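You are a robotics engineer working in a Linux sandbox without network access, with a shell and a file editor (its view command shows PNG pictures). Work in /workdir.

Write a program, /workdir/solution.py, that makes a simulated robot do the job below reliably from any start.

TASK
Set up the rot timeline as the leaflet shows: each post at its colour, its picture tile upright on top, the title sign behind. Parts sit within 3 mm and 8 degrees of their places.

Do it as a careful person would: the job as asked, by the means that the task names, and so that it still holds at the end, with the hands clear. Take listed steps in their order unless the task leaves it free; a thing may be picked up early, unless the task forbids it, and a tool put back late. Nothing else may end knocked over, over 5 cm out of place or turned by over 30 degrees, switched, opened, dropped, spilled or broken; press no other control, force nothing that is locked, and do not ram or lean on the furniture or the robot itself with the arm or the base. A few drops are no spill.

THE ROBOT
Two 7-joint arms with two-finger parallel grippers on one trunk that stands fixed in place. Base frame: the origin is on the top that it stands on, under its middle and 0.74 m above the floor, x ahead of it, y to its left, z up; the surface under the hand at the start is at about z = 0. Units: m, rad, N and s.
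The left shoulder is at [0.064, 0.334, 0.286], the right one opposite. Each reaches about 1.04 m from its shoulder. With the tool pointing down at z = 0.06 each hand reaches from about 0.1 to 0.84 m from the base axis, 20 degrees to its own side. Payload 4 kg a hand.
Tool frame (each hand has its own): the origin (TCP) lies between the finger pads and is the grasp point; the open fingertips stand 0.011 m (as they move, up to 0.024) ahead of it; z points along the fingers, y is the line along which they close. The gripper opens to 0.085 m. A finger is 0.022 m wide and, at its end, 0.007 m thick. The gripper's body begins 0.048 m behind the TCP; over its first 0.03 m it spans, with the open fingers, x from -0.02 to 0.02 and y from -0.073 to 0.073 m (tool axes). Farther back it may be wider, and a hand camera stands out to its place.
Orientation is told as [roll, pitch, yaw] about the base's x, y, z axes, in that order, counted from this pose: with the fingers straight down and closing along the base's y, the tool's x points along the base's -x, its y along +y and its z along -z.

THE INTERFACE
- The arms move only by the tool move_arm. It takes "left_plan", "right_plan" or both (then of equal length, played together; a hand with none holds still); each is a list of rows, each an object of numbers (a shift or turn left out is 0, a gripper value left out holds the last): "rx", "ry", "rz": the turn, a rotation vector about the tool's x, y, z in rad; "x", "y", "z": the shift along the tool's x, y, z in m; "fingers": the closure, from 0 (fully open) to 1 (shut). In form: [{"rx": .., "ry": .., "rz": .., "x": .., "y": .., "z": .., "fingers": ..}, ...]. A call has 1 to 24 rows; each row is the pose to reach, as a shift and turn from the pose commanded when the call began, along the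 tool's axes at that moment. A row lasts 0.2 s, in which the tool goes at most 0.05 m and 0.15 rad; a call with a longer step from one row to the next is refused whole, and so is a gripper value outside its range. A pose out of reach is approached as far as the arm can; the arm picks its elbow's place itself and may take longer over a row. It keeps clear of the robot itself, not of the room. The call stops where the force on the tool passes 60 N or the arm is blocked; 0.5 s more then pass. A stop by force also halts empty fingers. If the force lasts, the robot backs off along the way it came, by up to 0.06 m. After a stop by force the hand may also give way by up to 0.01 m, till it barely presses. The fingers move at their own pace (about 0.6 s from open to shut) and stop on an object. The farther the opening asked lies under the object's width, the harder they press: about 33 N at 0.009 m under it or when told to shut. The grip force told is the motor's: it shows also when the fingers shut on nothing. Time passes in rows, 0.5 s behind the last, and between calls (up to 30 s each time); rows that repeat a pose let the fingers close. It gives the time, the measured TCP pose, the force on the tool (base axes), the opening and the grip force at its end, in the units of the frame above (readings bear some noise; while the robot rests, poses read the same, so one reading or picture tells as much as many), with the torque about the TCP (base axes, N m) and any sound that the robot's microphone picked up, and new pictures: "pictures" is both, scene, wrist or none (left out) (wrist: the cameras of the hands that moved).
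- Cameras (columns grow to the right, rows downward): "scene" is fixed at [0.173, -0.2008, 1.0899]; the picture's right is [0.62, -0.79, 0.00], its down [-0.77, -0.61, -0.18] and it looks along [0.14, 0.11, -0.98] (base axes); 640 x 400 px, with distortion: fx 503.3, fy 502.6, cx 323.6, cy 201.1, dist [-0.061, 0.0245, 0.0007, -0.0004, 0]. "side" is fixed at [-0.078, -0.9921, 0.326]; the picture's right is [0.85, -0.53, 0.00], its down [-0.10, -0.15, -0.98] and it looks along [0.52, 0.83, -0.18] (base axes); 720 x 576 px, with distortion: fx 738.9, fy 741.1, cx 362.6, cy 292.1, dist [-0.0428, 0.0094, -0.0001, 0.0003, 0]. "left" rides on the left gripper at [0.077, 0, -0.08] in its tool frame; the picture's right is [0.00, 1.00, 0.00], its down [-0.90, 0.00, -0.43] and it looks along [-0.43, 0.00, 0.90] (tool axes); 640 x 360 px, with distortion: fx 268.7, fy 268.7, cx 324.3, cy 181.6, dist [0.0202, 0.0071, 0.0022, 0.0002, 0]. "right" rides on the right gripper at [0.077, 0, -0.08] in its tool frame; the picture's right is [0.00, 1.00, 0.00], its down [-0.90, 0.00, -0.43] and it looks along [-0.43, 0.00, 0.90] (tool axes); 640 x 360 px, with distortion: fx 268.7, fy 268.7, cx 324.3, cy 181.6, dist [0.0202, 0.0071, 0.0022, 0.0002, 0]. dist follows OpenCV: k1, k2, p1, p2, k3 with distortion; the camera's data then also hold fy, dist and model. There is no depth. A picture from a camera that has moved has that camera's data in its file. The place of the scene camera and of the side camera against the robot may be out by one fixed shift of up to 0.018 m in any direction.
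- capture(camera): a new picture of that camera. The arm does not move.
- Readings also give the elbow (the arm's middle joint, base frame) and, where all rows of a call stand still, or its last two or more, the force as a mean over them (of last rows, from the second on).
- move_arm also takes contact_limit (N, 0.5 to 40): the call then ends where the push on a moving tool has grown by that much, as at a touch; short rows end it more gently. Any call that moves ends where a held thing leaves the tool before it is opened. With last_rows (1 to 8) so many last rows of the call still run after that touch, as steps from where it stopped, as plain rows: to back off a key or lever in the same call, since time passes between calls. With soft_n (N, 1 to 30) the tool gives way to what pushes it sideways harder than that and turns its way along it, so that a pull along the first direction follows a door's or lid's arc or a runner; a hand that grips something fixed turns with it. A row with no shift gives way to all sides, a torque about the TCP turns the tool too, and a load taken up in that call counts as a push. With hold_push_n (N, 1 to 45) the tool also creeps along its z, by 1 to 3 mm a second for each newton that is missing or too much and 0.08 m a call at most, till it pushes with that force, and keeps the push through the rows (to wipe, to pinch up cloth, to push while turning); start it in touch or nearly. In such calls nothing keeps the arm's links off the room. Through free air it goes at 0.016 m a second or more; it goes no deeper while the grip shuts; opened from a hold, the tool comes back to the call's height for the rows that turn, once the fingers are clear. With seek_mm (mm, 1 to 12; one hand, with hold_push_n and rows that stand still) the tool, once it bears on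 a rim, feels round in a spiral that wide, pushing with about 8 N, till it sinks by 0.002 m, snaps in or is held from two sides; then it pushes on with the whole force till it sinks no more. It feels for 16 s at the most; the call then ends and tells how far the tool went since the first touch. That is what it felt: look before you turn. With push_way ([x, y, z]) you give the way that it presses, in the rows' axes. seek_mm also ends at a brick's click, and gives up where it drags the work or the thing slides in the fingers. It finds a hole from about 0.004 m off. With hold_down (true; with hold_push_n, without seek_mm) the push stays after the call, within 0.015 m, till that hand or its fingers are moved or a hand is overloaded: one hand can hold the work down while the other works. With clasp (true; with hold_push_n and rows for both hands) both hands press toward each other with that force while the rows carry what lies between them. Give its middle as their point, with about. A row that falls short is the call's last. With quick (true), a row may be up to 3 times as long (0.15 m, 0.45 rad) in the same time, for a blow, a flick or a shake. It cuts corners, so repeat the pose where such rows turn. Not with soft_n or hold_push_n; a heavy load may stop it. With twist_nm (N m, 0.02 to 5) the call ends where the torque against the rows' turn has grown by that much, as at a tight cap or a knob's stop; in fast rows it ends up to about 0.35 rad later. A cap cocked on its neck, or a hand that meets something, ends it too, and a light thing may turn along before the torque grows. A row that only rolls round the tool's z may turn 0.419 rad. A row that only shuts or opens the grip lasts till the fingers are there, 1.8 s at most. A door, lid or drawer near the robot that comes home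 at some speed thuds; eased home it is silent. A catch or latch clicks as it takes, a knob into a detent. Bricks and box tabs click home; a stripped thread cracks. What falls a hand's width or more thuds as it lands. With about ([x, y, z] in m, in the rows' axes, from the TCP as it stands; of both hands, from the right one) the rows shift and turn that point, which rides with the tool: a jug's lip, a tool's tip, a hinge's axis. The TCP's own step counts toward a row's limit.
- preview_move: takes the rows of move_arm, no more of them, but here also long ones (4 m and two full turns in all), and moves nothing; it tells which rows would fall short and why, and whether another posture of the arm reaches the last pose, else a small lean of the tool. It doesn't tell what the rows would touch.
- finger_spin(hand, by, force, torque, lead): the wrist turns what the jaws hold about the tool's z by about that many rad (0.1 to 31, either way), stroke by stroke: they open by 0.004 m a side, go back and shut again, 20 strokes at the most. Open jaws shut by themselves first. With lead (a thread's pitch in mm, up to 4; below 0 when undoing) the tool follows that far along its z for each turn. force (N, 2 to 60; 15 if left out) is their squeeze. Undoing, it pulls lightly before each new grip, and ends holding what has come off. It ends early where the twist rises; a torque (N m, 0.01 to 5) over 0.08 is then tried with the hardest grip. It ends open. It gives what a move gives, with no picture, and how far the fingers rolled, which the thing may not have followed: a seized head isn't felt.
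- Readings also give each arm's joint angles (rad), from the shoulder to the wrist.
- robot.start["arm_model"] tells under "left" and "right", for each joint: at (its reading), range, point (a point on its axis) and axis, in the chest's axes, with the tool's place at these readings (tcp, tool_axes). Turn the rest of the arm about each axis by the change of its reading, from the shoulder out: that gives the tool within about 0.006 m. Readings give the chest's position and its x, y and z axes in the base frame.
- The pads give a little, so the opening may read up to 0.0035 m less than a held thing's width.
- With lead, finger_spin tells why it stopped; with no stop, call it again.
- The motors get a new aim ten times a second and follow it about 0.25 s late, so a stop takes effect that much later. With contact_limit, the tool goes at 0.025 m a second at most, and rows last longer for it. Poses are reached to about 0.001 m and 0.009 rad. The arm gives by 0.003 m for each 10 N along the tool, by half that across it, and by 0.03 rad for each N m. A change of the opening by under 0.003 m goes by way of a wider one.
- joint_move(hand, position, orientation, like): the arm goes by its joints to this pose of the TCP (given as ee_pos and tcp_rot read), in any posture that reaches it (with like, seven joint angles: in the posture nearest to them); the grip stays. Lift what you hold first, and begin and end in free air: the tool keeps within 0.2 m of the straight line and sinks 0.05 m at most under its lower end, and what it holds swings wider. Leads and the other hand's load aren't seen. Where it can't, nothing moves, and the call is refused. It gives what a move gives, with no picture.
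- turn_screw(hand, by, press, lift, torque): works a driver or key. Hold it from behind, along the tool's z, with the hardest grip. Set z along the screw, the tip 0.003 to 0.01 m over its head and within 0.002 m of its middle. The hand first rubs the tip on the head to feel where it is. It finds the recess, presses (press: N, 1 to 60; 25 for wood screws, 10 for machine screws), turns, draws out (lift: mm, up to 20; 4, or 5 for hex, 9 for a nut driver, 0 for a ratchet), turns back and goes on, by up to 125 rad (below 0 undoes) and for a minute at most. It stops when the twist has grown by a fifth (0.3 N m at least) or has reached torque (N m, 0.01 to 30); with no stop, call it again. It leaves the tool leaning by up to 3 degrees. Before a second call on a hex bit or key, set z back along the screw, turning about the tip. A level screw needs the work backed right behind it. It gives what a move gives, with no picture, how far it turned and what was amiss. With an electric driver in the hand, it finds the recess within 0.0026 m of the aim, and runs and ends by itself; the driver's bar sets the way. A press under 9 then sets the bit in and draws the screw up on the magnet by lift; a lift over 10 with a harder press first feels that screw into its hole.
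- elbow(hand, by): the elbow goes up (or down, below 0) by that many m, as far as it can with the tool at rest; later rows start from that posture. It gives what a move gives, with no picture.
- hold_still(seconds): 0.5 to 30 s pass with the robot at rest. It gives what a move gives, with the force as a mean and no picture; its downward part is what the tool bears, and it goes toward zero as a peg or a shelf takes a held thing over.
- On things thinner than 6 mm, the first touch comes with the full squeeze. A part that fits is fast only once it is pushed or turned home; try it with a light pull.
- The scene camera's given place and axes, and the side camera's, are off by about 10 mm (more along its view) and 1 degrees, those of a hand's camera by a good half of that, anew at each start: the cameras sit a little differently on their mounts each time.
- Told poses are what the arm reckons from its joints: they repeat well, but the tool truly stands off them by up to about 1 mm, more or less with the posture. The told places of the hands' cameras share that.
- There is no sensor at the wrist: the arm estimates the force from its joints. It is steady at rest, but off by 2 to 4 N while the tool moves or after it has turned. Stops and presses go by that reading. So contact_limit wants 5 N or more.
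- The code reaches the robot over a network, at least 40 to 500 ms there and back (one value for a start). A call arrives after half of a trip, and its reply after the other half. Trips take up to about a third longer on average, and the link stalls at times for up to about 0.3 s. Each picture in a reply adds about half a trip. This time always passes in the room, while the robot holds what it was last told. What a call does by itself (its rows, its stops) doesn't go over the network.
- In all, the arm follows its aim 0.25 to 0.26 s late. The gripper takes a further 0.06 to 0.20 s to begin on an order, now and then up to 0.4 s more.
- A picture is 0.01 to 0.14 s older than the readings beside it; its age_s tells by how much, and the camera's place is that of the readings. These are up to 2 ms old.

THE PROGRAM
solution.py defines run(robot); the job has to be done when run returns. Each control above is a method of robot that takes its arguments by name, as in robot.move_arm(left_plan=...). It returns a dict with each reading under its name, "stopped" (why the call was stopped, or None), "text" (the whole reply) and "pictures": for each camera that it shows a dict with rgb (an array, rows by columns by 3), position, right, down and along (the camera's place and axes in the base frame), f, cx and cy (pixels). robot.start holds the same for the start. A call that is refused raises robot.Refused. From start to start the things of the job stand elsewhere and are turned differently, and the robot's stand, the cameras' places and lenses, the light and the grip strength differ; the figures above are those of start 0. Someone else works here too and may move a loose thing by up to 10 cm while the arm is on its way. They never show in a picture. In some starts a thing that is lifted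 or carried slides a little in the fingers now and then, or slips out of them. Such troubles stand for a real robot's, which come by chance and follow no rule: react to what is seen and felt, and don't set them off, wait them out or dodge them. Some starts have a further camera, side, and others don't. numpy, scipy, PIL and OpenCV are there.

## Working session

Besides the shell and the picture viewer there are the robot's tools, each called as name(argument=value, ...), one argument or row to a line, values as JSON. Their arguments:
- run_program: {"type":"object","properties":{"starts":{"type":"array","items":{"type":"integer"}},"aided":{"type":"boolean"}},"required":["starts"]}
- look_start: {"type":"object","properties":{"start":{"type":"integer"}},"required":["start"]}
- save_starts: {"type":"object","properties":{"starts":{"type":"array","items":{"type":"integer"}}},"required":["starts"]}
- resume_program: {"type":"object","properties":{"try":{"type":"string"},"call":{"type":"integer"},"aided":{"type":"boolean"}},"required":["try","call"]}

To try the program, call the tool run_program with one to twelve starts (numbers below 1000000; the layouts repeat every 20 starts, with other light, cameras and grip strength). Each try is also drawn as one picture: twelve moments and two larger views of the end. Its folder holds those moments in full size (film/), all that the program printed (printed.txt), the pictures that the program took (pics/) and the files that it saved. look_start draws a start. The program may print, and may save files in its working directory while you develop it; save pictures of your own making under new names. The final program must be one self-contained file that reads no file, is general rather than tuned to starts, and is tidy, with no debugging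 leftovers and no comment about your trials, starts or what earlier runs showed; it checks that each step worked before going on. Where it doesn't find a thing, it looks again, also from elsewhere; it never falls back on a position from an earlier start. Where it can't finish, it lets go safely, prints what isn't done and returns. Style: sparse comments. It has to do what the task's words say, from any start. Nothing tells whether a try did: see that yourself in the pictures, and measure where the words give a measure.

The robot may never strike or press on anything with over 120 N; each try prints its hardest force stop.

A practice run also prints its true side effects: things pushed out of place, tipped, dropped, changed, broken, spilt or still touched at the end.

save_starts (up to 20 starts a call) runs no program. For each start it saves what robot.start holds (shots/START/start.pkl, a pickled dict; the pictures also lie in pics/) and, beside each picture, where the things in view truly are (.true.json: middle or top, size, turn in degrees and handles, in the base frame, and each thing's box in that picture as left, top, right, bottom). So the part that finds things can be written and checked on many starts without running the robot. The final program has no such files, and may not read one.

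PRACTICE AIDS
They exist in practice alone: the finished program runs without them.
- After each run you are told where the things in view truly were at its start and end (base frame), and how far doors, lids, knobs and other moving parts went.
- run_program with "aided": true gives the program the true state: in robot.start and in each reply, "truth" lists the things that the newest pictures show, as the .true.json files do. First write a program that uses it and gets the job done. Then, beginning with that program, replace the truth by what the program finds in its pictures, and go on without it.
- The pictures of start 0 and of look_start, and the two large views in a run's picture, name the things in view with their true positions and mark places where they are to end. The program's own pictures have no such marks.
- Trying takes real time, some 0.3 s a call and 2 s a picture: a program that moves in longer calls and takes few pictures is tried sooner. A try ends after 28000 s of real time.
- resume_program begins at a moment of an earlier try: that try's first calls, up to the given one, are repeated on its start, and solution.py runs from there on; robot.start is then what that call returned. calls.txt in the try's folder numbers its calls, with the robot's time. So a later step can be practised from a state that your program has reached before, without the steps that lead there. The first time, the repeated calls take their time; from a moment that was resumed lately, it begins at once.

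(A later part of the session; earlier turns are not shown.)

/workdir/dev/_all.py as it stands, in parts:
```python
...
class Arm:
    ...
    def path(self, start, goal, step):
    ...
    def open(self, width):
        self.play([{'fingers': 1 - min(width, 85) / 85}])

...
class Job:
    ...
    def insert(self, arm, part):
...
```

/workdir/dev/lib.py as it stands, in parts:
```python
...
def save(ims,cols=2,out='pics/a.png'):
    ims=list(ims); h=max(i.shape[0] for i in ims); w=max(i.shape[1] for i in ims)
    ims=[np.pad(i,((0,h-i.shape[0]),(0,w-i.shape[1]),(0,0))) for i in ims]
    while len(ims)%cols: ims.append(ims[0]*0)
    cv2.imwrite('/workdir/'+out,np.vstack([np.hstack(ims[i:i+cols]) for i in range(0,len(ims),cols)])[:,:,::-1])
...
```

```bash
cd /workdir; ls runs | tail; grep -v "      go\|      open" runs/009_start1/debug.txt | cut -c1-200 | head -190
```

```text
007_start2
007_start3
007_start4
007_start5
007_start9
008_start3
009_start1
009_start11
009_start3
009_start8
[13 39]    spot 0.93 [238. -20.]
[15 44]    spot 0.58 [240. -14.]
[15 44]    align base q 0.99 [-0.77  1.19 -5.65] [ 0.01  0.15 -0.08] 
[15 44]    align base q 0.99 [-0.    0.   -0.01] [ 0.    0.03 -0.  ] 
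[17 46]    spot 0.49 [240. -14.]
[17 46]    align base q 0.98 [-1.16  1.   -4.71] [-0.43 -0.16  0.03] 
[17 46]    align base q 0.98 [-0.    0.    0.02] [-0.01 -0.02  0.  ] 
[19 50]    spot 0.88 [246. -10.]
[19 50]    align base q 0.96 [-2.86 -0.92 -5.44] [-0.39 -0.49  0.  ] 
[19 50]    align base q 0.96 [-0.01  0.01 -0.  ] [-0.01 -0.04  0.  ] 
[19 50] mount [ 0.03  4.74 -3.72] [-0.09 -0.22 -0.29] base [240.07  -9.97] 0.15 rms 0.12
[24 56] survey
 [[0.   0.   0.   0.   0.06 0.  ]
 [0.1  0.   0.   0.01 0.04 0.01]
 [0.02 0.04 0.04 0.03 0.02 0.2 ]
 [0.   0.1  0.01 0.02 0.02 0.01]
 [0.   0.   0.11 0.   0.   0.  ]
 [0.   0.   0.07 0.   0.   0.  ]]
[28 64]    spot 0.48 [242.08 -11.96]
[28 64]    align base q 0.99 [-0.44  0.39  1.24] [-0.86  0.01 -0.06] 
[28 64]    align base q 0.99 [0.03 0.   0.19] [-0.1  -0.02  0.02] 
[30 67]    spot 0.61 [242.08 -11.96]
[30 67]    align base q 0.98 [-0.94  0.17 -0.65] [-0.47  0.46 -0.15] 
[30 67]    align base q 0.98 [ 0.   -0.   -0.02] [-0.01  0.08  0.  ] 
[32 70]    spot 0.91 [242.07  -9.96]
[32 70]    align base q 0.98 [-0.64  0.13 -0.52] [-0.44 -0.77 -0.17] 
[32 70]    align base q 0.98 [-0.02  0.   -0.01] [ 0.   -0.09 -0.  ] 
[32 70] mount [ 2.64 -0.8  -0.29] [-0.48 -0.45 -0.06] base [240.43 -10.6 ] -0.14 rms 0.1
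[35 76] survey
 [[0.   0.55 0.   0.   0.   0.  ]
 [0.74 0.12 0.   0.   0.   0.  ]
 [0.01 0.02 0.   0.27 0.02 0.  ]
 [0.   0.   0.   0.58 0.01 0.  ]
 [0.   0.   0.   0.   0.07 0.  ]
 [0.   0.   0.   0.   0.52 0.  ]]
[35 76] == set_up green post
[35 76] == pick green post
[38 78]    align green post q 0.97 [-0.63  0.52  0.08] [ 0.34 -0.39 -0.15] true d=[-0.37  0.3  -0.08] yaw -90.0 tilt 0
[38 78]    rate [0.81]
[38 78] grip left place [285.71 284.55  61.08] [-0.    0.01 -1.  ] (14, 30)
[45 88] == insert left green post
[52 96]    align green post q 0.64 [ 0.52 -0.29  0.3 ] [ 0.02  0.06 -0.06] true d=[-0.43  1.02 -0.48] yaw -90.0 tilt 1
[52 96]    align base q 0.98 [-0.38 -0.15 -0.1 ] [-0.01 -0.01 -0.03] 
[58 105] == sits left green post
[61 107]    align green post q 1.00 [-0.27 -0.03  0.38] [ 0.23 -0.45 -0.22] true d=[-0.06  1.02 -0.65] yaw -90.0 tilt 0
[61 107]    rate [0.77]
[61 107] sits -> True
[61 107] set_up -> True
[61 107] == set_up yellow post
[61 107] == pick yellow post
[64 110]    align yellow post q 1.00 [-0.32  0.33  0.16] [ 0.2  -0.41 -0.13] true d=[-0.48  0.47 -0.16] yaw -90.0 tilt 0
[64 110]    rate [0.86]
[64 110] grip left place [285.25 224.42  75.16] [ 0.01  0.   -1.  ] (14, 30)
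[71 120] == insert left yellow post
[77 127]    align yellow post q 0.52 [ 0.24 -0.55  0.49] [-0.02  0.38  0.08] true d=[-0.86  1.46 -0.95] yaw -90.0 tilt 1
[77 127]    align base q 0.95 [ 0.12 -0.06  0.22] [ 0.   -0.01  0.04] 
[83 135] == sits left yellow post
[85 136]    align yellow post q 1.00 [-0.74  0.53  0.02] [0.39 0.39 0.3 ] true d=[-0.04  0.41 -0.77] yaw -90.0 tilt 0
[85 136]    rate [0.78]
[85 136] sits -> True
[85 136] set_up -> True
[85 136] == set_up orange post
[85 136] == pick orange post
[88 140]    align orange post q 1.00 [0.18 0.67 0.06] [ 0.31 -1.22 -0.08] true d=[-0.74  0.22 -0.05] yaw -90.0 tilt 0
[88 140]    rate [0.85]
[88 140] grip left place [285.71 344.57  89.06] [ 0.01  0.01 -1.  ] (14, 30)
[94 150] == insert left orange post
[100 158]    align orange post q 0.64 [ 0.22 -0.39  0.82] [-0.07  0.51  0.03] true d=[-0.03  1.34 -0.58] yaw -90.0 tilt 1
[100 158]    align base q 0.96 [-0.03 -0.05  0.16] [-0.   -0.01  0.02] 
[106 167] == sits left orange post
[109 168]    align orange post q 0.97 [-0.36  0.09  0.04] [ 0.18 -0.03 -0.14] true d=[ 0.03  0.7  -0.72] yaw -90.0 tilt 0
[109 168]    rate [0.66]
[109 168] sits -> True
[109 168] set_up -> True
[109 168] == set_up red post
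[109 168] == pick red post
[112 172]    align red post q 0.99 [-0.04  1.07 -0.26] [-0.15 -0.4  -0.13] true d=[-0.68 -0.28  0.26] yaw -90.0 tilt 0
[112 172]    rate [0.82]
[112 172] grip left place [365.35 225.4  102.74] [ 0.01 -0.   -1.  ] (14, 30)
[119 183] == insert left red post
[124 188]    align red post q 0.57 [ 0.11 -0.88 -0.14] [0.19 0.4  0.01] true d=[-0.77  0.46 -0.21] yaw -90.0 tilt 1
[124 188]    align base q 0.96 [ 0.15  0.02 -0.21] [-0.   -0.    0.03] 
[130 198] == sits left red post
[132 198]    align red post q 0.96 [-0.16  0.57  0.77] [ 0.43 -0.31 -0.05] true d=[-0.02  0.62 -0.28] yaw -90.0 tilt 0
[132 198]    rate [0.77]
[132 198] sits -> True
[132 198] set_up -> True
[132 198] == set_up purple post
[132 198] == pick purple post
[135 202]    align purple post q 0.87 [-0.37  0.52  0.02] [ 0.05 -0.59 -0.08] true d=[-0.41  0.42 -0.02] yaw -90.0 tilt 0
[135 202]    rate [0.82]
[135 202] grip left place [364.85 344.54 117.02] [ 0.01  0.   -1.  ] (14, 30)
[141 212] == insert left purple post
[147 219]    align purple post q 0.71 [ 0.11 -0.19  0.44] [0.23 0.45 0.04] true d=[-0.14  0.58 -0.46] yaw -90.0 tilt 1
[147 219]    align base q 0.95 [ 0.08  0.14 -0.06] [0.   0.   0.02] 
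[153 228] == sits left purple post
[156 230]    align purple post q 0.91 [-0.01  0.51  0.41] [ 0.29 -0.21 -0.28] true d=[ 0.19  0.49 -0.77] yaw -90.0 tilt 0
[156 230]    rate [0.69]
[156 230] sits -> True
[156 230] set_up -> True
[156 230] == set_up blue post
[156 230] == pick blue post
[159 234]    align blue post q 0.99 [ 0.18  0.5  -0.57] [-0.08 -0.74 -0.14] true d=[-0.62  0.32  0.57] yaw -90.0 tilt 0
[159 234]    rate [0.83]
[159 234] grip left place [364.83 284.76 130.42] [ 0.01 -0.   -1.  ] (14, 30)
[166 244] == insert left blue post
[171 250]    align blue post q 0.74 [ 0.37 -0.09  1.03] [0.09 0.47 0.04] true d=[-0.47  0.43 -0.75] yaw -90.0 tilt 1
[171 250]    align base q 0.96 [-0.2   0.56 -0.01] [-0.  0. -0.] 
[177 259] == sits left blue post
[180 261]    align blue post q 0.94 [-0.24  0.66  0.26] [ 0.05  0.3  -0.1 ] true d=[-0.57  0.03 -0.82] yaw -90.0 tilt 0
[180 261]    rate [0.72]
[180 261] sits -> True
[180 261] set_up -> True
[180 261] == set_up green tile
[180 261] == pick green tile
[185 272]    align green tile q 0.89 [-0.32  0.48 -0.25] [ 0.4  -0.03  0.15] true d=[-0.52 -0.74  0.25] yaw -90.0 tilt 0
[185 272]    rate [0.16]
[185 272] grip right place [ 365.51 -304.41   54.75] [ 0.    0.01 -1.  ] (3, 19)
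[193 284] == insert right green tile
[201 299]    align green tile q 1.00 [0.26 0.16 2.72] [ 0.13  0.07 -0.01] true d=[-0.53 -0.16 -1.68] yaw 90.0 tilt 1
[201 299]    align green post q 0.97 [ 0.38  0.55 -0.09] [0.01 0.02 0.43] true d=[-0.43  0.47 -0.56] yaw -90.0 tilt 0
[208 308] == sits right green tile
[212 315]    align green tile q 0.94 [ 0.15 -0.3  -0.03] [ 0.13 -0.64  0.11] true d=[-0.13  0.68 -1.55] yaw 90.0 tilt 0
[212 315]    rate [0.24]
[212 315] sits -> True
[212 315] set_up -> True
[212 315] == set_up yellow tile
[212 315] == pick yellow tile
[215 319]    align yellow tile q 0.87 [-0.46 -0.01  0.03] [ 0.   -1.27 -0.08] true d=[ 0.11 -0.14 -0.03] yaw -90.0 tilt 0
[215 319]    rate [0.27]
[215 319] grip right place [ 284.42 -244.86   55.02] [ 0.02  0.   -1.  ] (3, 19)
[222 328] == insert right yellow tile
[229 341]    align yellow tile q 0.93 [ 0.28 -0.19  0.56] [ 0.08  0.05 -0.01] true d=[-0.76  0.13 -0.27] yaw 90.0 tilt 0
[229 341]    align yellow post q 1.00 [ 0.03  0.87 -0.1 ] [-0.01 -0.03 -0.85] true d=[-0.08 -0.46 -0.68] yaw -90.0 tilt 0
[236 349] == sits right yellow tile
[240 356]    align yellow tile q 0.92 [-0.17 -0.05 -0.09] [ 0.3  -0.91 -0.01] true d=[-0.23  0.54 -0.37] yaw 89.0 tilt 0
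[240 356]    rate [0.31]
[240 356] sits -> True
[240 356] set_up -> True
[240 356] == set_up orange tile
[240 356] == pick orange tile
[243 361]    align orange tile q 0.84 [-0.61  0.12 -0.02] [-0.14  0.43  0.02] true d=[-0.5  -0.52  0.02] yaw -90.0 tilt 0
[243 361]    rate [0.32]
[243 361] grip right place [ 365.66 -364.43   54.98] [-0.01 -0.   -1.  ] (3, 19)
[251 372] == insert right orange tile
[258 386]    align orange tile q 0.96 [-0.01 -0.08  0.63] [0.05 0.07 0.  ] true d=[-0.2   0.77 -0.51] yaw 90.0 tilt 1
[258 386]    align orange post q 0.94 [-0.04  0.83 -0.07] [ 0.02  0.   -0.  ] true d=[ 0.06 -0.15 -0.66] yaw -90.0 tilt 0
[265 396] == sits right orange tile
[269 403]    align orange tile q 0.85 [ 0.    0.73 -0.03] [ 0.16 -0.95 -0.03] true d=[ 0.24 -0.3  -0.17] yaw 90.0 tilt 0
[269 403]    rate [0.27]
[269 403] sits -> True
[269 403] set_up -> True
[269 403] == set_up red tile
[269 403] == pick red tile
[272 407]    align red tile q 0.94 [-1.06  0.27 -0.18] [ 0.43 -0.3  -0.26] true d=[ 0.3  -0.3   0.18] yaw -90.0 tilt 0
[272 407]    rate [0.2]
[272 407] grip right place [ 286.31 -304.85   54.79] [-0.04  0.01 -1.  ] (3, 19)
[279 416] == insert right red tile
[285 427]    align red tile q 0.94 [ 0.5  -0.07  2.01] [-0.01  0.08 -0.02] true d=[-0.22 -0.21 -2.19] yaw 90.0 tilt 1
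[285 427]    align red post q 0.68 [ 0.25  0.01 -0.06] [-0.    0.06 -0.2 ] true d=[-0.22  0.62 -0.21] yaw -90.0 tilt 0
[293 438] == sits right red tile
[297 445]    align red tile q 0.80 [-0.72  0.48 -0.1 ] [ 0.14 -2.37 -0.02] true d=[-0.29  0.49 -1.77] yaw 90.0 tilt 3
[297 445]    rate [0.36]
[297 445] sits -> True
[297 445] set_up -> True
[297 445] == set_up purple tile
[297 445] == pick purple tile
[300 449]    align purple tile q 0.86 [-1.36  0.09 -0.32] [ 0.12 -0.45 -0.12] true d=[ 80.48 119.79   0.32] yaw -90.0 tilt 0
[300 449]    rate [0.09]
[300 449] == find purple tile
[308 459]    climb 0.0 [ 302.22 -382.37   34.05] up [0.21 0.07 0.98] n [-0.07  1.   -0.06]
[308 459]    climb 0.0 [ 271.27 -371.38   41.73] up [0.21 0.07 0.98] n [ 0.63  0.76 -0.18]
[308 459]    climb 0.0 [ 284.4  -401.94   30.46] up [0.22 0.07 0.97] n [-0.97 -0.08  0.22]
[315 474]    climb 0.0 [ 247.85 -565.99   22.48] up [-0.3  -0.77  0.56] n [-0.87  0.47  0.18]
[315 474]    climb 0.0 [ 357.95 -522.77   25.6 ] up [-0.05  0.37  0.93] n [-0.88  0.42 -0.21]
[315 474]    climb 0.0 [ 359.08 -561.94   14.64] up [-0.04  0.38  0.92] n [-0.88 -0.45  0.14]
[322 488]    climb 0.09 [ 231.54 -156.76   46.47] up [ 0.31 -0.12  0.94] n [ 0.04 -0.99 -0.14]
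[322 488]    climb 0.06 [ 266.38 -158.29   39.45] up [-0.87  0.03  0.49] n [-0.27 -0.86 -0.43]
[322 488]    climb 0.07 [ 260.21 -203.7   140.06] up [-0.44  0.86 -0.26] n [-0.06 -0.32 -0.95]
[329 503]    climb 0.08 [ 285.86 -364.78   36.08] up [ 0.1  -0.03  0.99] n [-0.99  0.    0.1 ]
[329 503]    climb 0.05 [ 291.88 -400.65   38.59] up [0.09 0.   1.  ] n [ 0.95  0.29 -0.09]
[329 503]    climb 0.04 [ 299.56 -338.71   39.81] up [-0.47  0.21 -0.86] n [ 0.31 -0.87 -0.39]
[336 517]    climb 0.09 [ 508.67 -169.25   28.42] up [ 0.47  0.39 -0.79] n [ 0.58 -0.81 -0.05]
[336 517]    climb 0.08 [ 285.68 -365.     35.25] up [0.11 0.04 0.99] n [ 0.99  0.01 -0.12]
[336 517]    climb 0.05 [ 274.73 -332.48   38.2 ] up [ 0.1  -0.01  1.  ] n [-0.79 -0.61  0.07]
[343 532]    climb 0.13 [ 228.07 -149.25   40.74] up [ 0.04 -0.05  1.  ] n [-0.31 -0.95 -0.04]
[343 532] == examine purple tile 
[352 543]    climb 0.15 [ 226.23 -146.54   26.34] up [ 0.1  -0.13  0.99] n [-0.42 -0.9  -0.08]
[352 543]    align purple tile q 0.39 [ 1.8  -0.64 -2.08] [-3.87 -1.09  2.06] true d=[140.3  -97.37   9.77] yaw -90.0 tilt 0
[352 543]    align purple tile q 0.43 [ 0.14 -0.11 -0.3 ] [-0.5  -0.4  -0.03] true d=[140.51 -97.32  10.05] yaw -90.0 tilt 0
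```

```bash
cd /workdir && cat > dev/logs.py <<'E'
from lib import *
def load(run):
    out=[]
    with open(f'/workdir/runs/{run}/log.pkl','rb') as f:
        while True:
            try: out.append(pickle.load(f))
            except Exception: break
    return out
def pic(rec):
    (k,p),=[(k,p) for k,p in rec[2]['pictures'].items()][:1]
    return k,{**p,'rgb':cv2.imdecode(p['rgb'],1)}
E
cat > /tmp/t.py <<'E'
import sys; sys.path.insert(0,'/workdir/dev')
from logs import *
ims=[]
for run in ('009_start1','009_start3','009_start8'):
    L=load(run); c=[i for i,r in enumerate(L) if r[0]=='capture']; print(c[:12])
    ims+=[pic(L[i])[1]['rgb'] for i in (c[4],c[5],c[9])]
save(ims,3)
E
python3 /tmp/t.py; grep -A8 "survey" runs/009_start3/debug.txt runs/009_start8/debug.txt runs/009_start11/debug.txt| grep "\[" | grep -v "go \|==" | cut -d- -f2- | head -60
```

```text
[13, 15, 17, 19, 22, 24, 28, 30, 32, 35, 38, 52]
[13, 15, 17, 19, 22, 24, 28, 30, 32, 35, 38, 52]
[13, 15, 17, 19, 22, 24, 28, 30, 32, 35, 38, 52]
runs/009_start3/debug.txt:[24 57] survey
 [[ 0.   -0.    0.    0.    0.05  0.  ]
 [ 0.05  0.    0.    0.01  0.04  0.01]
 [ 0.02  0.06  0.04  0.04  0.03  0.21]
 [ 0.    0.09  0.02  0.02  0.01  0.02]
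 [ 0.    0.    0.1   0.    0.    0.  ]
 [ 0.    0.    0.07  0.    0.    0.  ]]
runs/009_start3/debug.txt:[35 74] survey
 [[ 0.    0.61  0.    0.    0.    0.  ]
 [ 0.74  0.12  0.    0.    0.    0.  ]
 [ 0.01  0.05  0.    0.31 -0.    0.  ]
 [ 0.    0.    0.    0.55  0.    0.  ]
 [ 0.    0.    0.    0.    0.07  0.  ]
 [ 0.    0.    0.    0.    0.41  0.  ]]
runs/009_start8/debug.txt:[24 62] survey
 [[0.   0.   0.   0.   0.04 0.  ]
 [0.1  0.   0.01 0.01 0.05 0.01]
 [0.01 0.05 0.04 0.04 0.02 0.19]
 [0.   0.1  0.02 0.04 0.01 0.02]
 [0.   0.   0.07 0.   0.   0.  ]
 [0.   0.   0.07 0.   0.   0.  ]]
runs/009_start8/debug.txt:[35 83] survey
 [[0.   0.56 0.   0.   0.   0.  ]
 [0.77 0.08 0.   0.   0.   0.  ]
 [0.   0.04 0.   0.3  0.02 0.  ]
 [0.   0.   0.   0.57 0.   0.  ]
 [0.   0.   0.   0.   0.05 0.  ]
 [0.   0.   0.   0.   0.56 0.  ]]
runs/009_start11/debug.txt:[24 56] survey
 [[0.   0.   0.   0.   0.06 0.  ]
 [0.11 0.   0.01 0.02 0.04 0.02]
 [0.02 0.05 0.05 0.04 0.02 0.21]
 [0.   0.09 0.02 0.03 0.02 0.01]
 [0.   0.   0.12 0.01 0.   0.  ]
 [0.   0.   0.08 0.   0.   0.  ]]
runs/009_start11/debug.txt:[35 75] survey
 [[ 0.    0.6   0.    0.    0.    0.  ]
 [ 0.77  0.15  0.    0.    0.    0.  ]
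 [-0.    0.04  0.    0.29  0.03  0.  ]
 [ 0.    0.    0.    0.62  0.02  0.  ]
 [ 0.    0.    0.    0.03  0.14  0.  ]
 [ 0.    0.    0.    0.04  0.56  0.  ]]
```

View /workdir/pics/a.png

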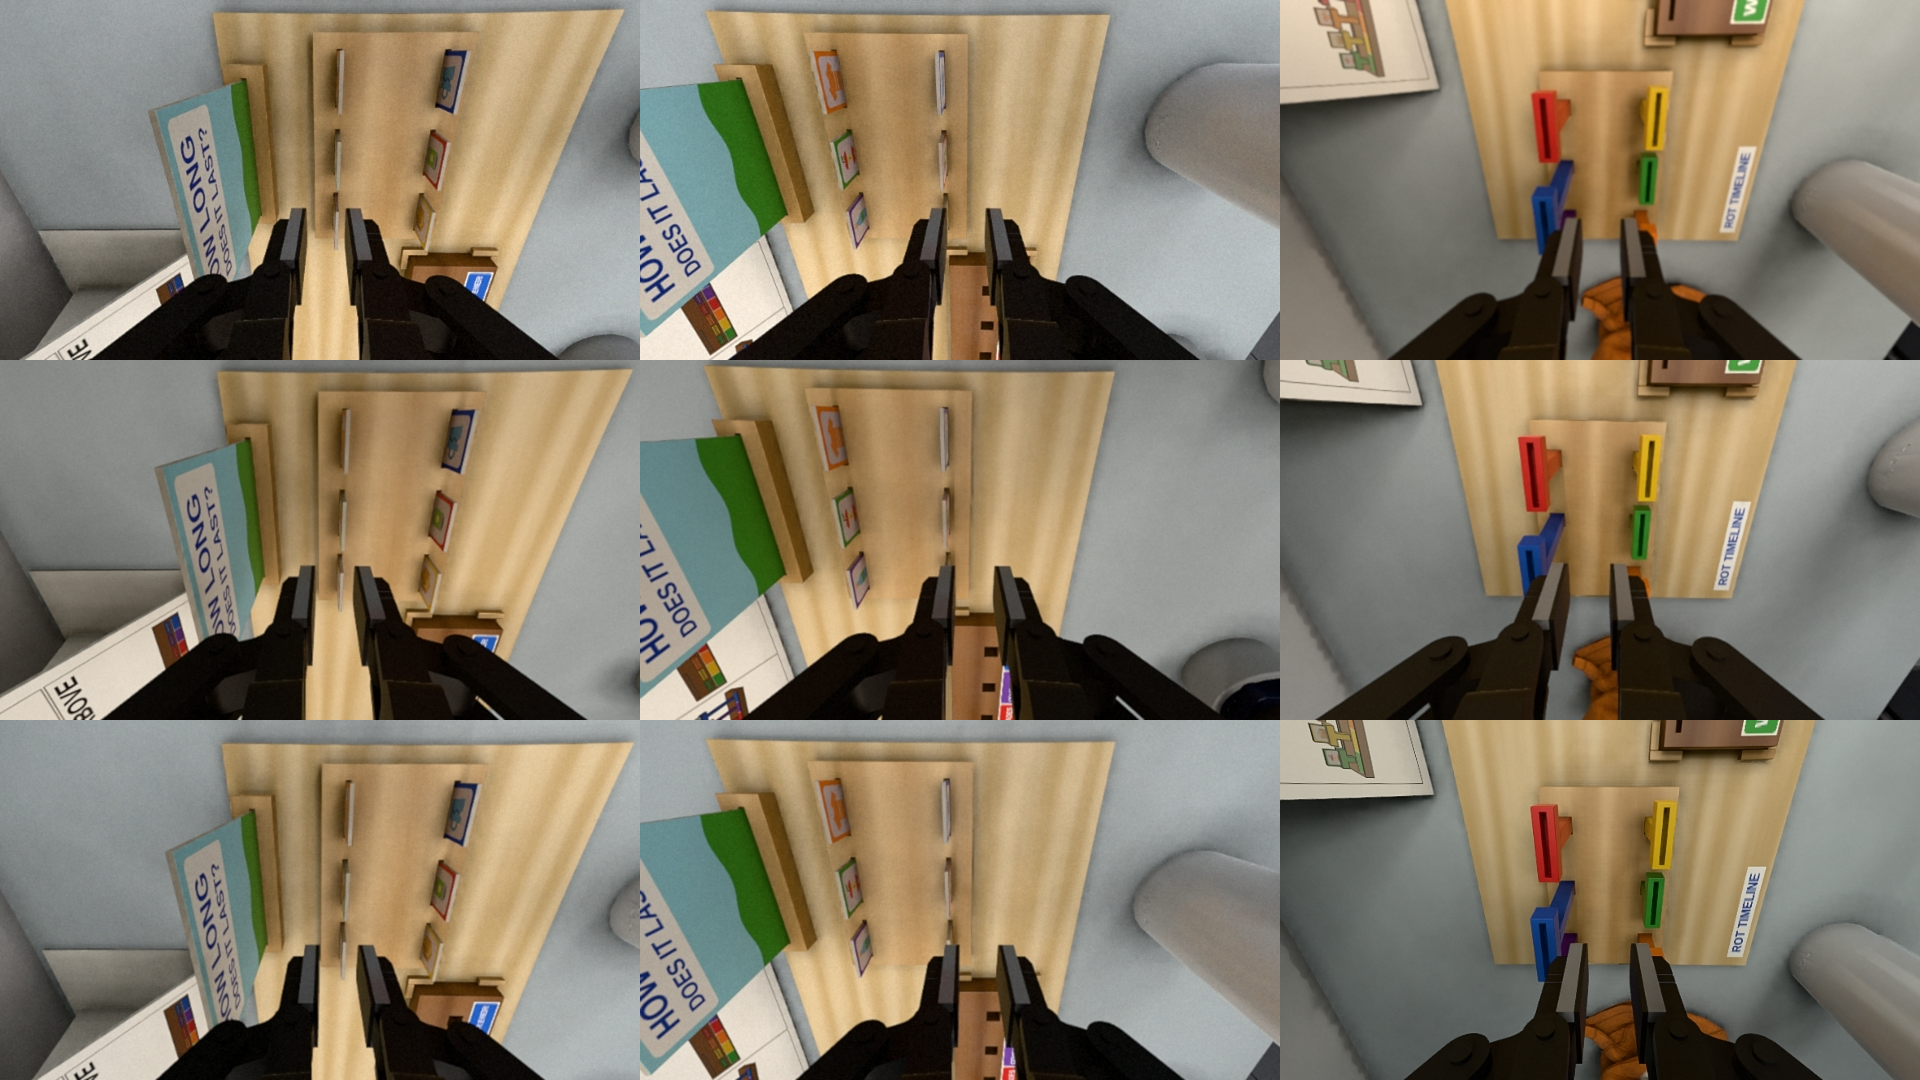

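```bash
cd /workdir && awk '/== set_up purple post/,/== set_up blue post/' runs/009_start3/debug.txt | cut -c1-170 | head -90; echo; awk '/== set_up orange post/,/== set_up red post/' runs/009_start8/debug.txt | cut -c1-170| head -40
```

```text
[132 189] == set_up purple post
[132 189] == pick purple post
[133 190]       go l [290.6 112.5 160. ] err [ 0.1 -0.2  0. ] [ 1.  0. -2.]  q [ 0.8  0.2  0.1  2.1 -0.   0.8  0.8] w 26.4
[134 193]       go l [414.6 494.5 160. ] err [-0.8  0.2 -1.9] [-3. -0.  0.]  q [-0.2  0.4  0.4  1.9 -0.2  0.9  2.2] w 26.4
[135 193]    align purple post q 1.00 [-0.22  0.38  1.22] [ 0.16  0.38 -0.07] true d=[ 0.15 -0.27 -1.22] yaw -90.0 tilt 0
[135 193]    rate [0.73]
[135 193] grip left place [415.21 445.13 118.22] [-0.01  0.   -1.  ] (14, 30)
[136 195]       open l 30 -> 30.4
[137 196]       go l [415.5 445.  158.5] err [ 0.1 -0.   0.2] [0. 0. 1.]  q [-0.   0.4  0.4  2.  -0.2  0.8  2.1] w 30.4
[138 199]       go l [415.2 445.1 121.2] err [ 0.6 -0.2 -0. ] [-1.  0.  1.]  q [-0.1  0.4  0.3  2.  -0.2  0.7  2.1] w 30.4
[139 200]       go l [415.2 445.1 118.2] err [-0.3  0.1  0.4] [-1.  0.  1.]  q [-0.1  0.4  0.3  2.  -0.2  0.7  2.1] w 30.4
[140 201]       open l 0 -> 13.9
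[141 202]       go l [415.1 445.3 142.5] err [-0.6 -0.4  0.5] [-0.  0. -0.]  q [-0.   0.4  0.4  2.  -0.2  0.8  2.1] w 13.9
[141 202] == insert left purple post
[142 203]       go l [374.8 444.8 143. ] err [ 0.3  0.3 -0.4] [-2.  1. -2.]  q [-0.1  0.3  0.4  2.1 -0.2  0.7  2.1] w 13.9
[143 206]       go l [401.    6.5 142.6] err [ 0.4 -0.5 -0.8] [ 2. -2.  1.]  q [ 0.9  0.6  0.2  1.7 -0.1  0.9  0.9] w 13.9
[144 207]       go l [401.4   6.  162.2] err [1.1 0.3 1.7] [-4. -2. -1.]  q [ 0.9  0.5  0.2  1.7 -0.1  1.   0.9] w 13.9
[145 209]       go l [290.9   6.4 162.2] err [-0.5 -0.2 -0.5] [2. 4. 2.]  q [ 1.1  0.4  0.2  1.9 -0.1  0.9  0.7] w 13.9
[146 209]    align purple post q 0.85 [0.44 0.1  0.15] [-0.01 -0.12 -0.13] true d=[-0.77 -0.22 -1.58] yaw -90.0 tilt 0
[146 209]    align base q 0.99 [-0.03  0.24 -0.07] [-0.  0.  0.] 
[147 210]       go l [290.6   6.4 150. ] err [-0.1  0.1  0.5] [-0. -2. -2.]  q [ 1.1  0.4  0.2  1.9 -0.1  0.8  0.7] w 13.9
[148 210]       go l [290.6   6.4 143. ] err [ 0.1 -0.2 -0.1] [-0. -4. -2.]  q [ 1.1  0.4  0.2  1.9 -0.1  0.8  0.7] w 13.9
[149 211]       go l [290.6   6.4 139. ] err [ 0.1 -0.1 -0.6] [ 2.  5. -0.]  q [ 1.1  0.4  0.2  1.9 -0.1  0.8  0.7] w 13.9
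[150 214]       go l [290.6   6.4 118. ] err [-0.2  0.1  5.3] [ 2.  5. -2.] touch q [ 1.1  0.5  0.2  1.9 -0.1  0.8  0.8] w 13.9
[151 216]       open l 26 -> 26.4
[152 217]       go l [290.7   6.4 163.2] err [0.1 0.2 0. ] [ 0. -2. -0.]  q [ 1.1  0.4  0.2  1.9 -0.1  0.9  0.7] w 26.4
[152 217] == sits left purple post
[153 218]       go l [290.8   6.6 166.2] err [-0.2 -0.1  0.6] [1. 2. 2.]  q [ 1.1  0.4  0.2  1.9 -0.1  0.9  0.7] w 26.4
[154 219]       go l [290.7  55.9 166.2] err [ 0.4  0.1 -0.9] [-5. -2. -7.]  q [ 1.   0.3  0.2  2.  -0.1  0.8  0.8] w 26.4
[155 219]    align purple post q 0.55 [-0.49  0.23 -0.8 ] [-0.36 -2.47  0.08] true d=[ 1.97 -0.09 -0.35] yaw -90.0 tilt 0
[155 219]    rate [0.26]
[155 219] sits -> False
[155 219] == pick purple post
[156 220]       go l [285.9  56.8 165.3] err [-0.2  0.5 -0.1] [2. 5. 2.]  q [ 1.   0.3  0.2  2.  -0.1  0.8  0.8] w 26.4
[157 220]    align purple post q 0.65 [-0.22 -0.11 -0.21] [-0.12 -0.1  -0.02] true d=[ 2.26 -0.07 -0.12] yaw -90.0 tilt 0
[157 220]    rate [0.18]
[157 220] == find purple post
[158 222]       open l 10 -> 10.5
[159 222]       go l [285.8  57.3 210. ] err [-0.7 -0.1  0.4] [-2. -2. -0.]  q [ 1.   0.2  0.2  1.9 -0.1  1.   0.8] w 10.5
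[160 223]       go l [287.7  24.7 210. ] err [ 0.3 -1.  -0.4] [ 5. -2. -5.]  q [ 1.1  0.3  0.2  1.9 -0.1  1.   0.7] w 10.5
[162 227]       go l [270.1   7.  210. ] err [ 0.2  0.7 -0.1] [-4.  2.  4.]  q [ 1.4  0.3  0.5  1.9 -0.2  1.  -0.8] w 10.5
[164 230]       go l [284.7 -10.3 210. ] err [ 0.5 -0.4  0.6] [-1. -4.  0.]  q [ 1.6  0.4  0.8  1.8 -0.3  1.1 -2. ] w 10.5
[165 230]    climb 0.45 [290.84   7.04  70.62] up [-0.   -0.02  1.  ] n [ 1.   -0.02  0.  ]
[165 230] == examine purple post 
[166 232]       go l [264.1 -32.  210.6] err [-0.5 -0.2  0.1] [3. 4. 0.]  q [ 1.6  0.4  0.8  1.8 -0.3  1.1 -2.1] w 10.5
[167 233]       go l [264.1 -32.  160.6] err [-0.2  0.6 -0. ] [ 2. -0.  0.]  q [ 1.6  0.5  0.8  1.9 -0.4  1.  -2. ] w 10.5
[169 236]       go l [271.2   6.9 160.6] err [ 0.8 -0.1 -0.8] [-2. -2. -3.]  q [ 1.3  0.4  0.4  1.9 -0.2  0.9 -0.8] w 10.5
[171 240]       go l [270.7  46.6 160.6] err [-0.5 -0.2  0.7] [-2.  2.  0.]  q [ 1.   0.3  0.1  2.  -0.   0.8  0.7] w 10.5
[172 240]    climb 0.49 [297.43   1.35  67.52] up [-0.15  0.08  0.99] n [0.99 0.02 0.15]
[172 240]    align purple post q 0.55 [2.02 2.26 2.1 ] [ 2.46 -0.84  0.21] true d=[-9.11  3.19 -1.69] yaw -90.0 tilt 0
[172 240]    align purple post q 0.55 [0.01 0.12 0.04] [ 0.1  -0.01 -0.03] true d=[-9.11  3.07 -1.72] yaw -90.0 tilt 0
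[172 240] examine -> True
[172 240] grip left place [290.46   6.1  122.98] [ 0.16 -0.04 -0.99] (14, 30)
[173 242]       open l 30 -> 30.4
[174 242]       go l [284.1   7.7 162.4] err [-0.1 -0.   0.1] [ 4. -2.  3.]  q [1.2 0.3 0.1 2.  0.1 0.7 0.4] w 30.4
[175 246]       go l [290.    6.2 125.9] err [ 0.1  1.  -0.2] [-4.  1.  2.]  q [1.1 0.4 0.1 2.1 0.1 0.6 0.4] w 30.4
[176 246]       go l [290.5   6.1 123. ] err [-0.5 -0.3  0.2] [ 3. -2. -8.]  q [1.1 0.4 0.1 2.1 0.1 0.6 0.4] w 30.4
[177 248]       open l 0 -> 16.1
[178 249]       go l [287.6   5.6 147.3] err [ 2.5  0.5 -0.3] [  0. -12.   0.]  q [1.1 0.3 0.1 2.  0.1 0.6 0.4] w 13.9
[178 249] == insert left purple post
[179 250]       go l [290.1   6.1 162.6] err [-0.1 -0.6 -0.3] [-2. -0.  2.]  q [1.1 0.3 0.1 2.  0.1 0.7 0.4] w 13.9
[180 251]       go l [290.9   5.9 162.6] err [ 0.3 -0.2  0.3] [-3.  3.  4.]  q [ 1.   0.4  0.1  1.9 -0.   0.9  0.7] w 13.9
[181 251]    align purple post q 0.56 [-0.15 -0.01  0.76] [ 0.5  -0.31 -0.11] true d=[ 0.84  1.64 -1.93] yaw -90.0 tilt 2
[181 251]    align base q 0.99 [ 0.79  0.22 -0.09] [-0.   -0.    0.03] 
[182 252]       go l [292.    6.2 149.8] err [-0.3  0.8 -0.5] [ 5. -5.  2.]  q [ 1.   0.4  0.1  1.9 -0.   0.8  0.7] w 13.9
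[183 253]       go l [292.    6.2 142.8] err [-0.3 -0.   0.1] [-2. -0. -0.]  q [ 1.   0.4  0.1  1.9 -0.   0.8  0.7] w 13.9
[184 253]       go l [292.    6.2 138.8] err [ 0.6 -0.4  0.1] [-4. -0.  2.]  q [ 1.   0.4  0.1  1.9 -0.   0.8  0.7] w 13.9
[185 255]       go l [292.    6.2 117.8] err [-0.  -0.2 19.8] [-4. -0.  2.] touch q [ 1.   0.4  0.1  1.9 -0.   0.8  0.7] w 13.9
[186 256]       go l [292.    6.  145.8] err [0. 0. 0.] [-0.  0. -0.]  q [ 1.   0.4  0.1  1.9 -0.   0.8  0.7] w 13.9
[187 257]       go l [292.    7.  142.8] err [0.8 0.7 0.1] [ 0.  4. -5.]  q [ 1.   0.4  0.1  1.9 -0.   0.8  0.7] w 13.9
[188 257]       go l [292.    7.  138.8] err [-0.1 -0.6  0.1] [ 1.  4. -5.]  q [ 1.   0.4  0.1  1.9 -0.   0.8  0.7] w 13.9
[189 259]       go l [292.    7.  117.8] err [ 0.3 -1.  19.6] [0. 4. 3.] touch q [ 1.   0.4  0.1  1.9 -0.   0.8  0.7] w 13.9
[190 260]       go l [292.3   6.  145.8] err [-0.5  0.4 -0.1] [-0. -0. -0.]  q [ 1.   0.4  0.1  1.9 -0.   0.8  0.7] w 13.9
[191 260]       go l [292.    5.4 142.8] err [-0.6 -0.3 -0.2] [ 7. -1. -5.]  q [ 1.   0.4  0.1  1.9 -0.   0.8  0.7] w 13.9
[192 261]       go l [292.    5.4 138.8] err [0.8 0.3 0.4] [-6. -5.  3.]  q [ 1.   0.4  0.1  1.9 -0.   0.8  0.7] w 13.9
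[193 263]       go l [292.    5.4 117.8] err [ 0.5  0.2 19.7] [-6. -3.  3.] touch q [ 1.   0.4  0.1  1.9 -0.   0.8  0.7] w 13.9
[194 264]       go l [292.5   5.6 145.8] err [0.2 0.1 0. ] [ 0. -2.  0.]  q [ 1.   0.4  0.1  1.9 -0.   0.8  0.7] w 13.9
[195 264]       go l [292.8   6.2 142.8] err [ 0.2 -0.5 -0.3] [0. 4. 4.]  q [ 1.   0.4  0.   1.9 -0.   0.8  0.7] w 13.9
[196 265]       go l [292.8   6.2 138.8] err [0.5 0.5 0.8] [ 0.  4. -5.]  q [ 1.   0.4  0.   1.9 -0.   0.8  0.7] w 13.9
[197 267]       go l [292.8   6.2 117.8] err [-0.1  0.4 19.6] [ 0.  4. -5.] touch q [ 1.   0.4  0.   1.9 -0.   0.8  0.7] w 13.9
[198 267]       go l [292.7   6.6 145.8] err [ 0.1  0.1 -0.1] [-2. -2.  0.]  q [ 1.   0.4  0.   1.9 -0.   0.8  0.7] w 13.9
[199 268]       go l [291.2   6.2 142.8] err [-0.3 -0.1  0.3] [0. 4. 4.]  q [ 1.   0.4  0.   1.9 -0.   0.8  0.7] w 13.9
[200 269]       go l [291.2   6.2 138.8] err [-0.2 -0.6 -0.2] [ 0. -5. -2.]  q [ 1.   0.4  0.   1.9 -0.   0.8  0.6] w 13.9
[201 270]       go l [291.2   6.2 117.8] err [ 0.5 -0.4 19.6] [ 0. -3. -2.] touch q [ 1.   0.4  0.   1.9 -0.   0.8  0.7] w 13.9
[202 271]       go l [291.7   5.8 145.8] err [-0.6  0.6 -0.3] [-0.  0. -0.]  q [ 1.   0.4  0.   1.9 -0.   0.8  0.7] w 13.9
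[203 272]       go l [292.8   7.  142.8] err [0.3 0.1 0.2] [ 0. -3. -2.]  q [ 1.   0.4  0.   1.9 -0.   0.8  0.7] w 13.9
[204 273]       go l [292.8   7.  138.8] err [-0.2  0.1  0.4] [3. 2. 5.]  q [ 1.   0.4  0.   1.9 -0.   0.8  0.7] w 13.9
[205 274]       go l [292.8   7.  117.8] err [-0.4 -0.2 19.7] [3. 2. 4.] touch q [ 1.   0.4  0.   1.9 -0.   0.8  0.7] w 13.9
[206 275]       go l [292.4   6.8 145.8] err [0.  0.1 0. ] [-1. -2.  0.]  q [ 1.   0.4  0.   1.9 -0.   0.8  0.6] w 13.9
[207 276]       go l [291.2   5.4 142.8] err [-0.8 -0.2  0. ] [ 3. -0.  4.]  q [ 1.   0.4  0.   1.9 -0.   0.8  0.6] w 13.9

[89 154] == set_up orange post
[89 154] == pick orange post
[90 155]       go l [240.4  74.3 132. ] err [-0.1  0.3  0. ] [ 1. -0. -2.]  q [ 0.8  0.3 -0.1  2.2  0.1  0.7  0.6] w 26.0
[91 157]       go l [285.5 344.9 132. ] err [-1.   0.1  1.1] [1. 2. 7.]  q [ 0.   0.1  0.1  2.4 -0.   0.6  1.7] w 26.0
[92 157]    align orange post q 1.00 [-0.01 -0.01  0.83] [-0.08 -0.5  -0.06] true d=[-0.21 -0.46 -0.83] yaw -90.0 tilt 0
[92 157]    rate [0.87]
[92 157] grip left place [284.87 295.52  89.82] [ 0.01 -0.   -1.  ] (14, 30)
[93 160]       open l 30 -> 30.0
[94 161]       go l [284.5 295.6 133. ] err [ 0.3 -0.8  0. ] [ 3.  2. -3.]  q [ 0.2  0.1  0.   2.4 -0.   0.6  1.4] w 30.0
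[95 162]       go l [284.5 295.6 129.8] err [-0.4  0.4  0.3] [-9. -8. -1.]  q [ 0.2  0.1  0.   2.4 -0.   0.6  1.5] w 30.0
[96 165]       go l [284.8 295.5  92.8] err [-0.1  0.6 -0.1] [-3. -0. -3.]  q [ 0.2  0.3  0.1  2.5 -0.1  0.4  1.5] w 30.0
[97 166]       go l [284.9 295.5  89.8] err [ 0.1 -0.8 -0. ] [ 5. -0. -2.]  q [ 0.2  0.3  0.1  2.5 -0.1  0.4  1.5] w 30.0
[98 167]       open l 0 -> 14.0
[99 169]       go l [285.  294.7 113.9] err [-0.1  0.3 -0.1] [-0.  0. -0.]  q [ 0.3  0.2  0.1  2.5 -0.   0.5  1.5] w 14.0
[99 169] == insert left orange post
[100 170]       go l [325.5 295.  113.8] err [ 0.2  0.2 -0.4] [-2.  3.  6.]  q [ 0.2  0.3  0.1  2.3 -0.   0.5  1.5] w 14.0
[101 171]       go l [325.7 295.2 143.4] err [ 0.4 -0.4  0.8] [ 0. -2.  2.]  q [ 0.2  0.2  0.1  2.3 -0.   0.7  1.5] w 14.0
[102 174]       go l [350.5 -31.5 143.4] err [-2.   0.1 -1.6] [ 1.  3. -1.]  q [ 0.9  0.5 -0.   1.7  0.   0.9  0.7] w 14.0
[103 175]       go l [350.5 -31.5 143.4] err [0.8 0.4 0.7] [-1.  2. -1.]  q [ 0.9  0.5 -0.   1.7  0.   0.9  0.7] w 14.0
[104 176]       go l [240.3 -32.4 144.1] err [-0.6  0.1 -0.3] [-2.  1. -1.]  q [ 1.1  0.4 -0.   1.9  0.   0.8  0.5] w 14.0
[105 177]       go l [240.3 -32.4 133.5] err [ 0.6 -0.1  0.4] [ 1. -3. -1.]  q [ 1.1  0.5 -0.   1.9  0.   0.8  0.4] w 14.0
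[106 177]    align orange post q 0.80 [ 0.08 -0.55 -0.72] [0.38 0.01 0.08] true d=[-0.14 -0.01 -0.11] yaw -90.0 tilt 0
[106 177]    align base q 0.96 [ 0.17 -0.33  0.38] [-0.02 -0.01  0.03] 
[107 179]       go l [240.5 -32.  122.6] err [ 0.2  0.  -0.1] [-2.  2.  2.]  q [ 1.1  0.5 -0.   1.9  0.   0.7  0.5] w 14.0
[108 180]       go l [240.5 -32.  115.6] err [ 0.2 -0.1 -0. ] [ 5.  2. -0.]  q [ 1.1  0.5 -0.   1.9  0.   0.7  0.5] w 14.0
[109 181]       go l [240.5 -32.  111.6] err [-0.5  0.1 -0.6] [-2.  2. -0.]  q [ 1.1  0.5 -0.   1.9  0.   0.7  0.5] w 14.0
[110 184]       go l [240.5 -32.   90.6] err [-0.   0.   4.4] [-2.  2. -0.] touch q [ 1.1  0.5 -0.   2.   0.   0.7  0.5] w 14.0
[111 186]       open l 26 -> 26.0
[112 187]       go l [240.8 -32.1 134.8] err [-0.2 -0.1  0.2] [-2. -0.  0.]  q [ 1.1  0.4 -0.   1.9  0.   0.8  0.4] w 26.0
[112 187] == sits left orange post
[113 188]       go l [240.6  17.7 137.2] err [ 0.1  0.6 -0.4] [ 2. -4.  0.]  q [ 1.   0.4 -0.   2.   0.   0.7  0.5] w 26.0
[114 188]    align orange post q 0.99 [0.03 0.   0.28] [ 0.14 -0.54  0.  ] true d=[-0.22 -0.03 -0.48] yaw -90.0 tilt 0
[114 188]    rate [0.45]
[114 188] sits -> False
[114 188] == pick orange post
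[115 190]       go l [240.7  18.3 220. ] err [-0.1 -0.4  0.9] [ 2.  0. -0.]  q [ 1.   0.2 -0.1  1.9  0.   1.   0.5] w 26.0
[116 194]       go l [290. 570. 220.] err [ 0.1  0.6 -1.6] [-2. -2. -2.]  q [-0.   0.2  1.   2.  -0.2  1.   2.7] w 26.0
[117 199]       go r [239.9  17.5 219.1] err [-0.7 -0.1 -0.7] [2. 2. 0.]  q [ 0.6  0.4 -0.6  1.8  0.2  1.1 -2.9] w 17.5
[118 200]       go r [239.9  17.5 137.5] err [ 0.1 -0.4  0.3] [-3. -2.  0.]  q [ 0.8  0.4 -0.3  1.9  0.2  0.8 -2.9] w 17.5
[119 200]    align orange post q 0.97 [-0.46  0.49  0.17] [ 0.47  0.1  -0.09] true d=[ 0.19 -0.25 -0.65] yaw -90.0 tilt 0
```

```bash
cd /workdir && cat > /tmp/t.py <<'E'
import sys; sys.path.insert(0,'/workdir/dev')
from logs import *
ims=[]
for run,ii in (('009_start3',(135,146,155,157,161,163)),('009_start8',(92,106,114)),('009_start1',(185,201,212))):
    L=load(run)
    for i in ii: ims.append(pic(L[i])[1]['rgb'])
save(ims,3)
E
python3 /tmp/t.py
```

```text
(no output)
```

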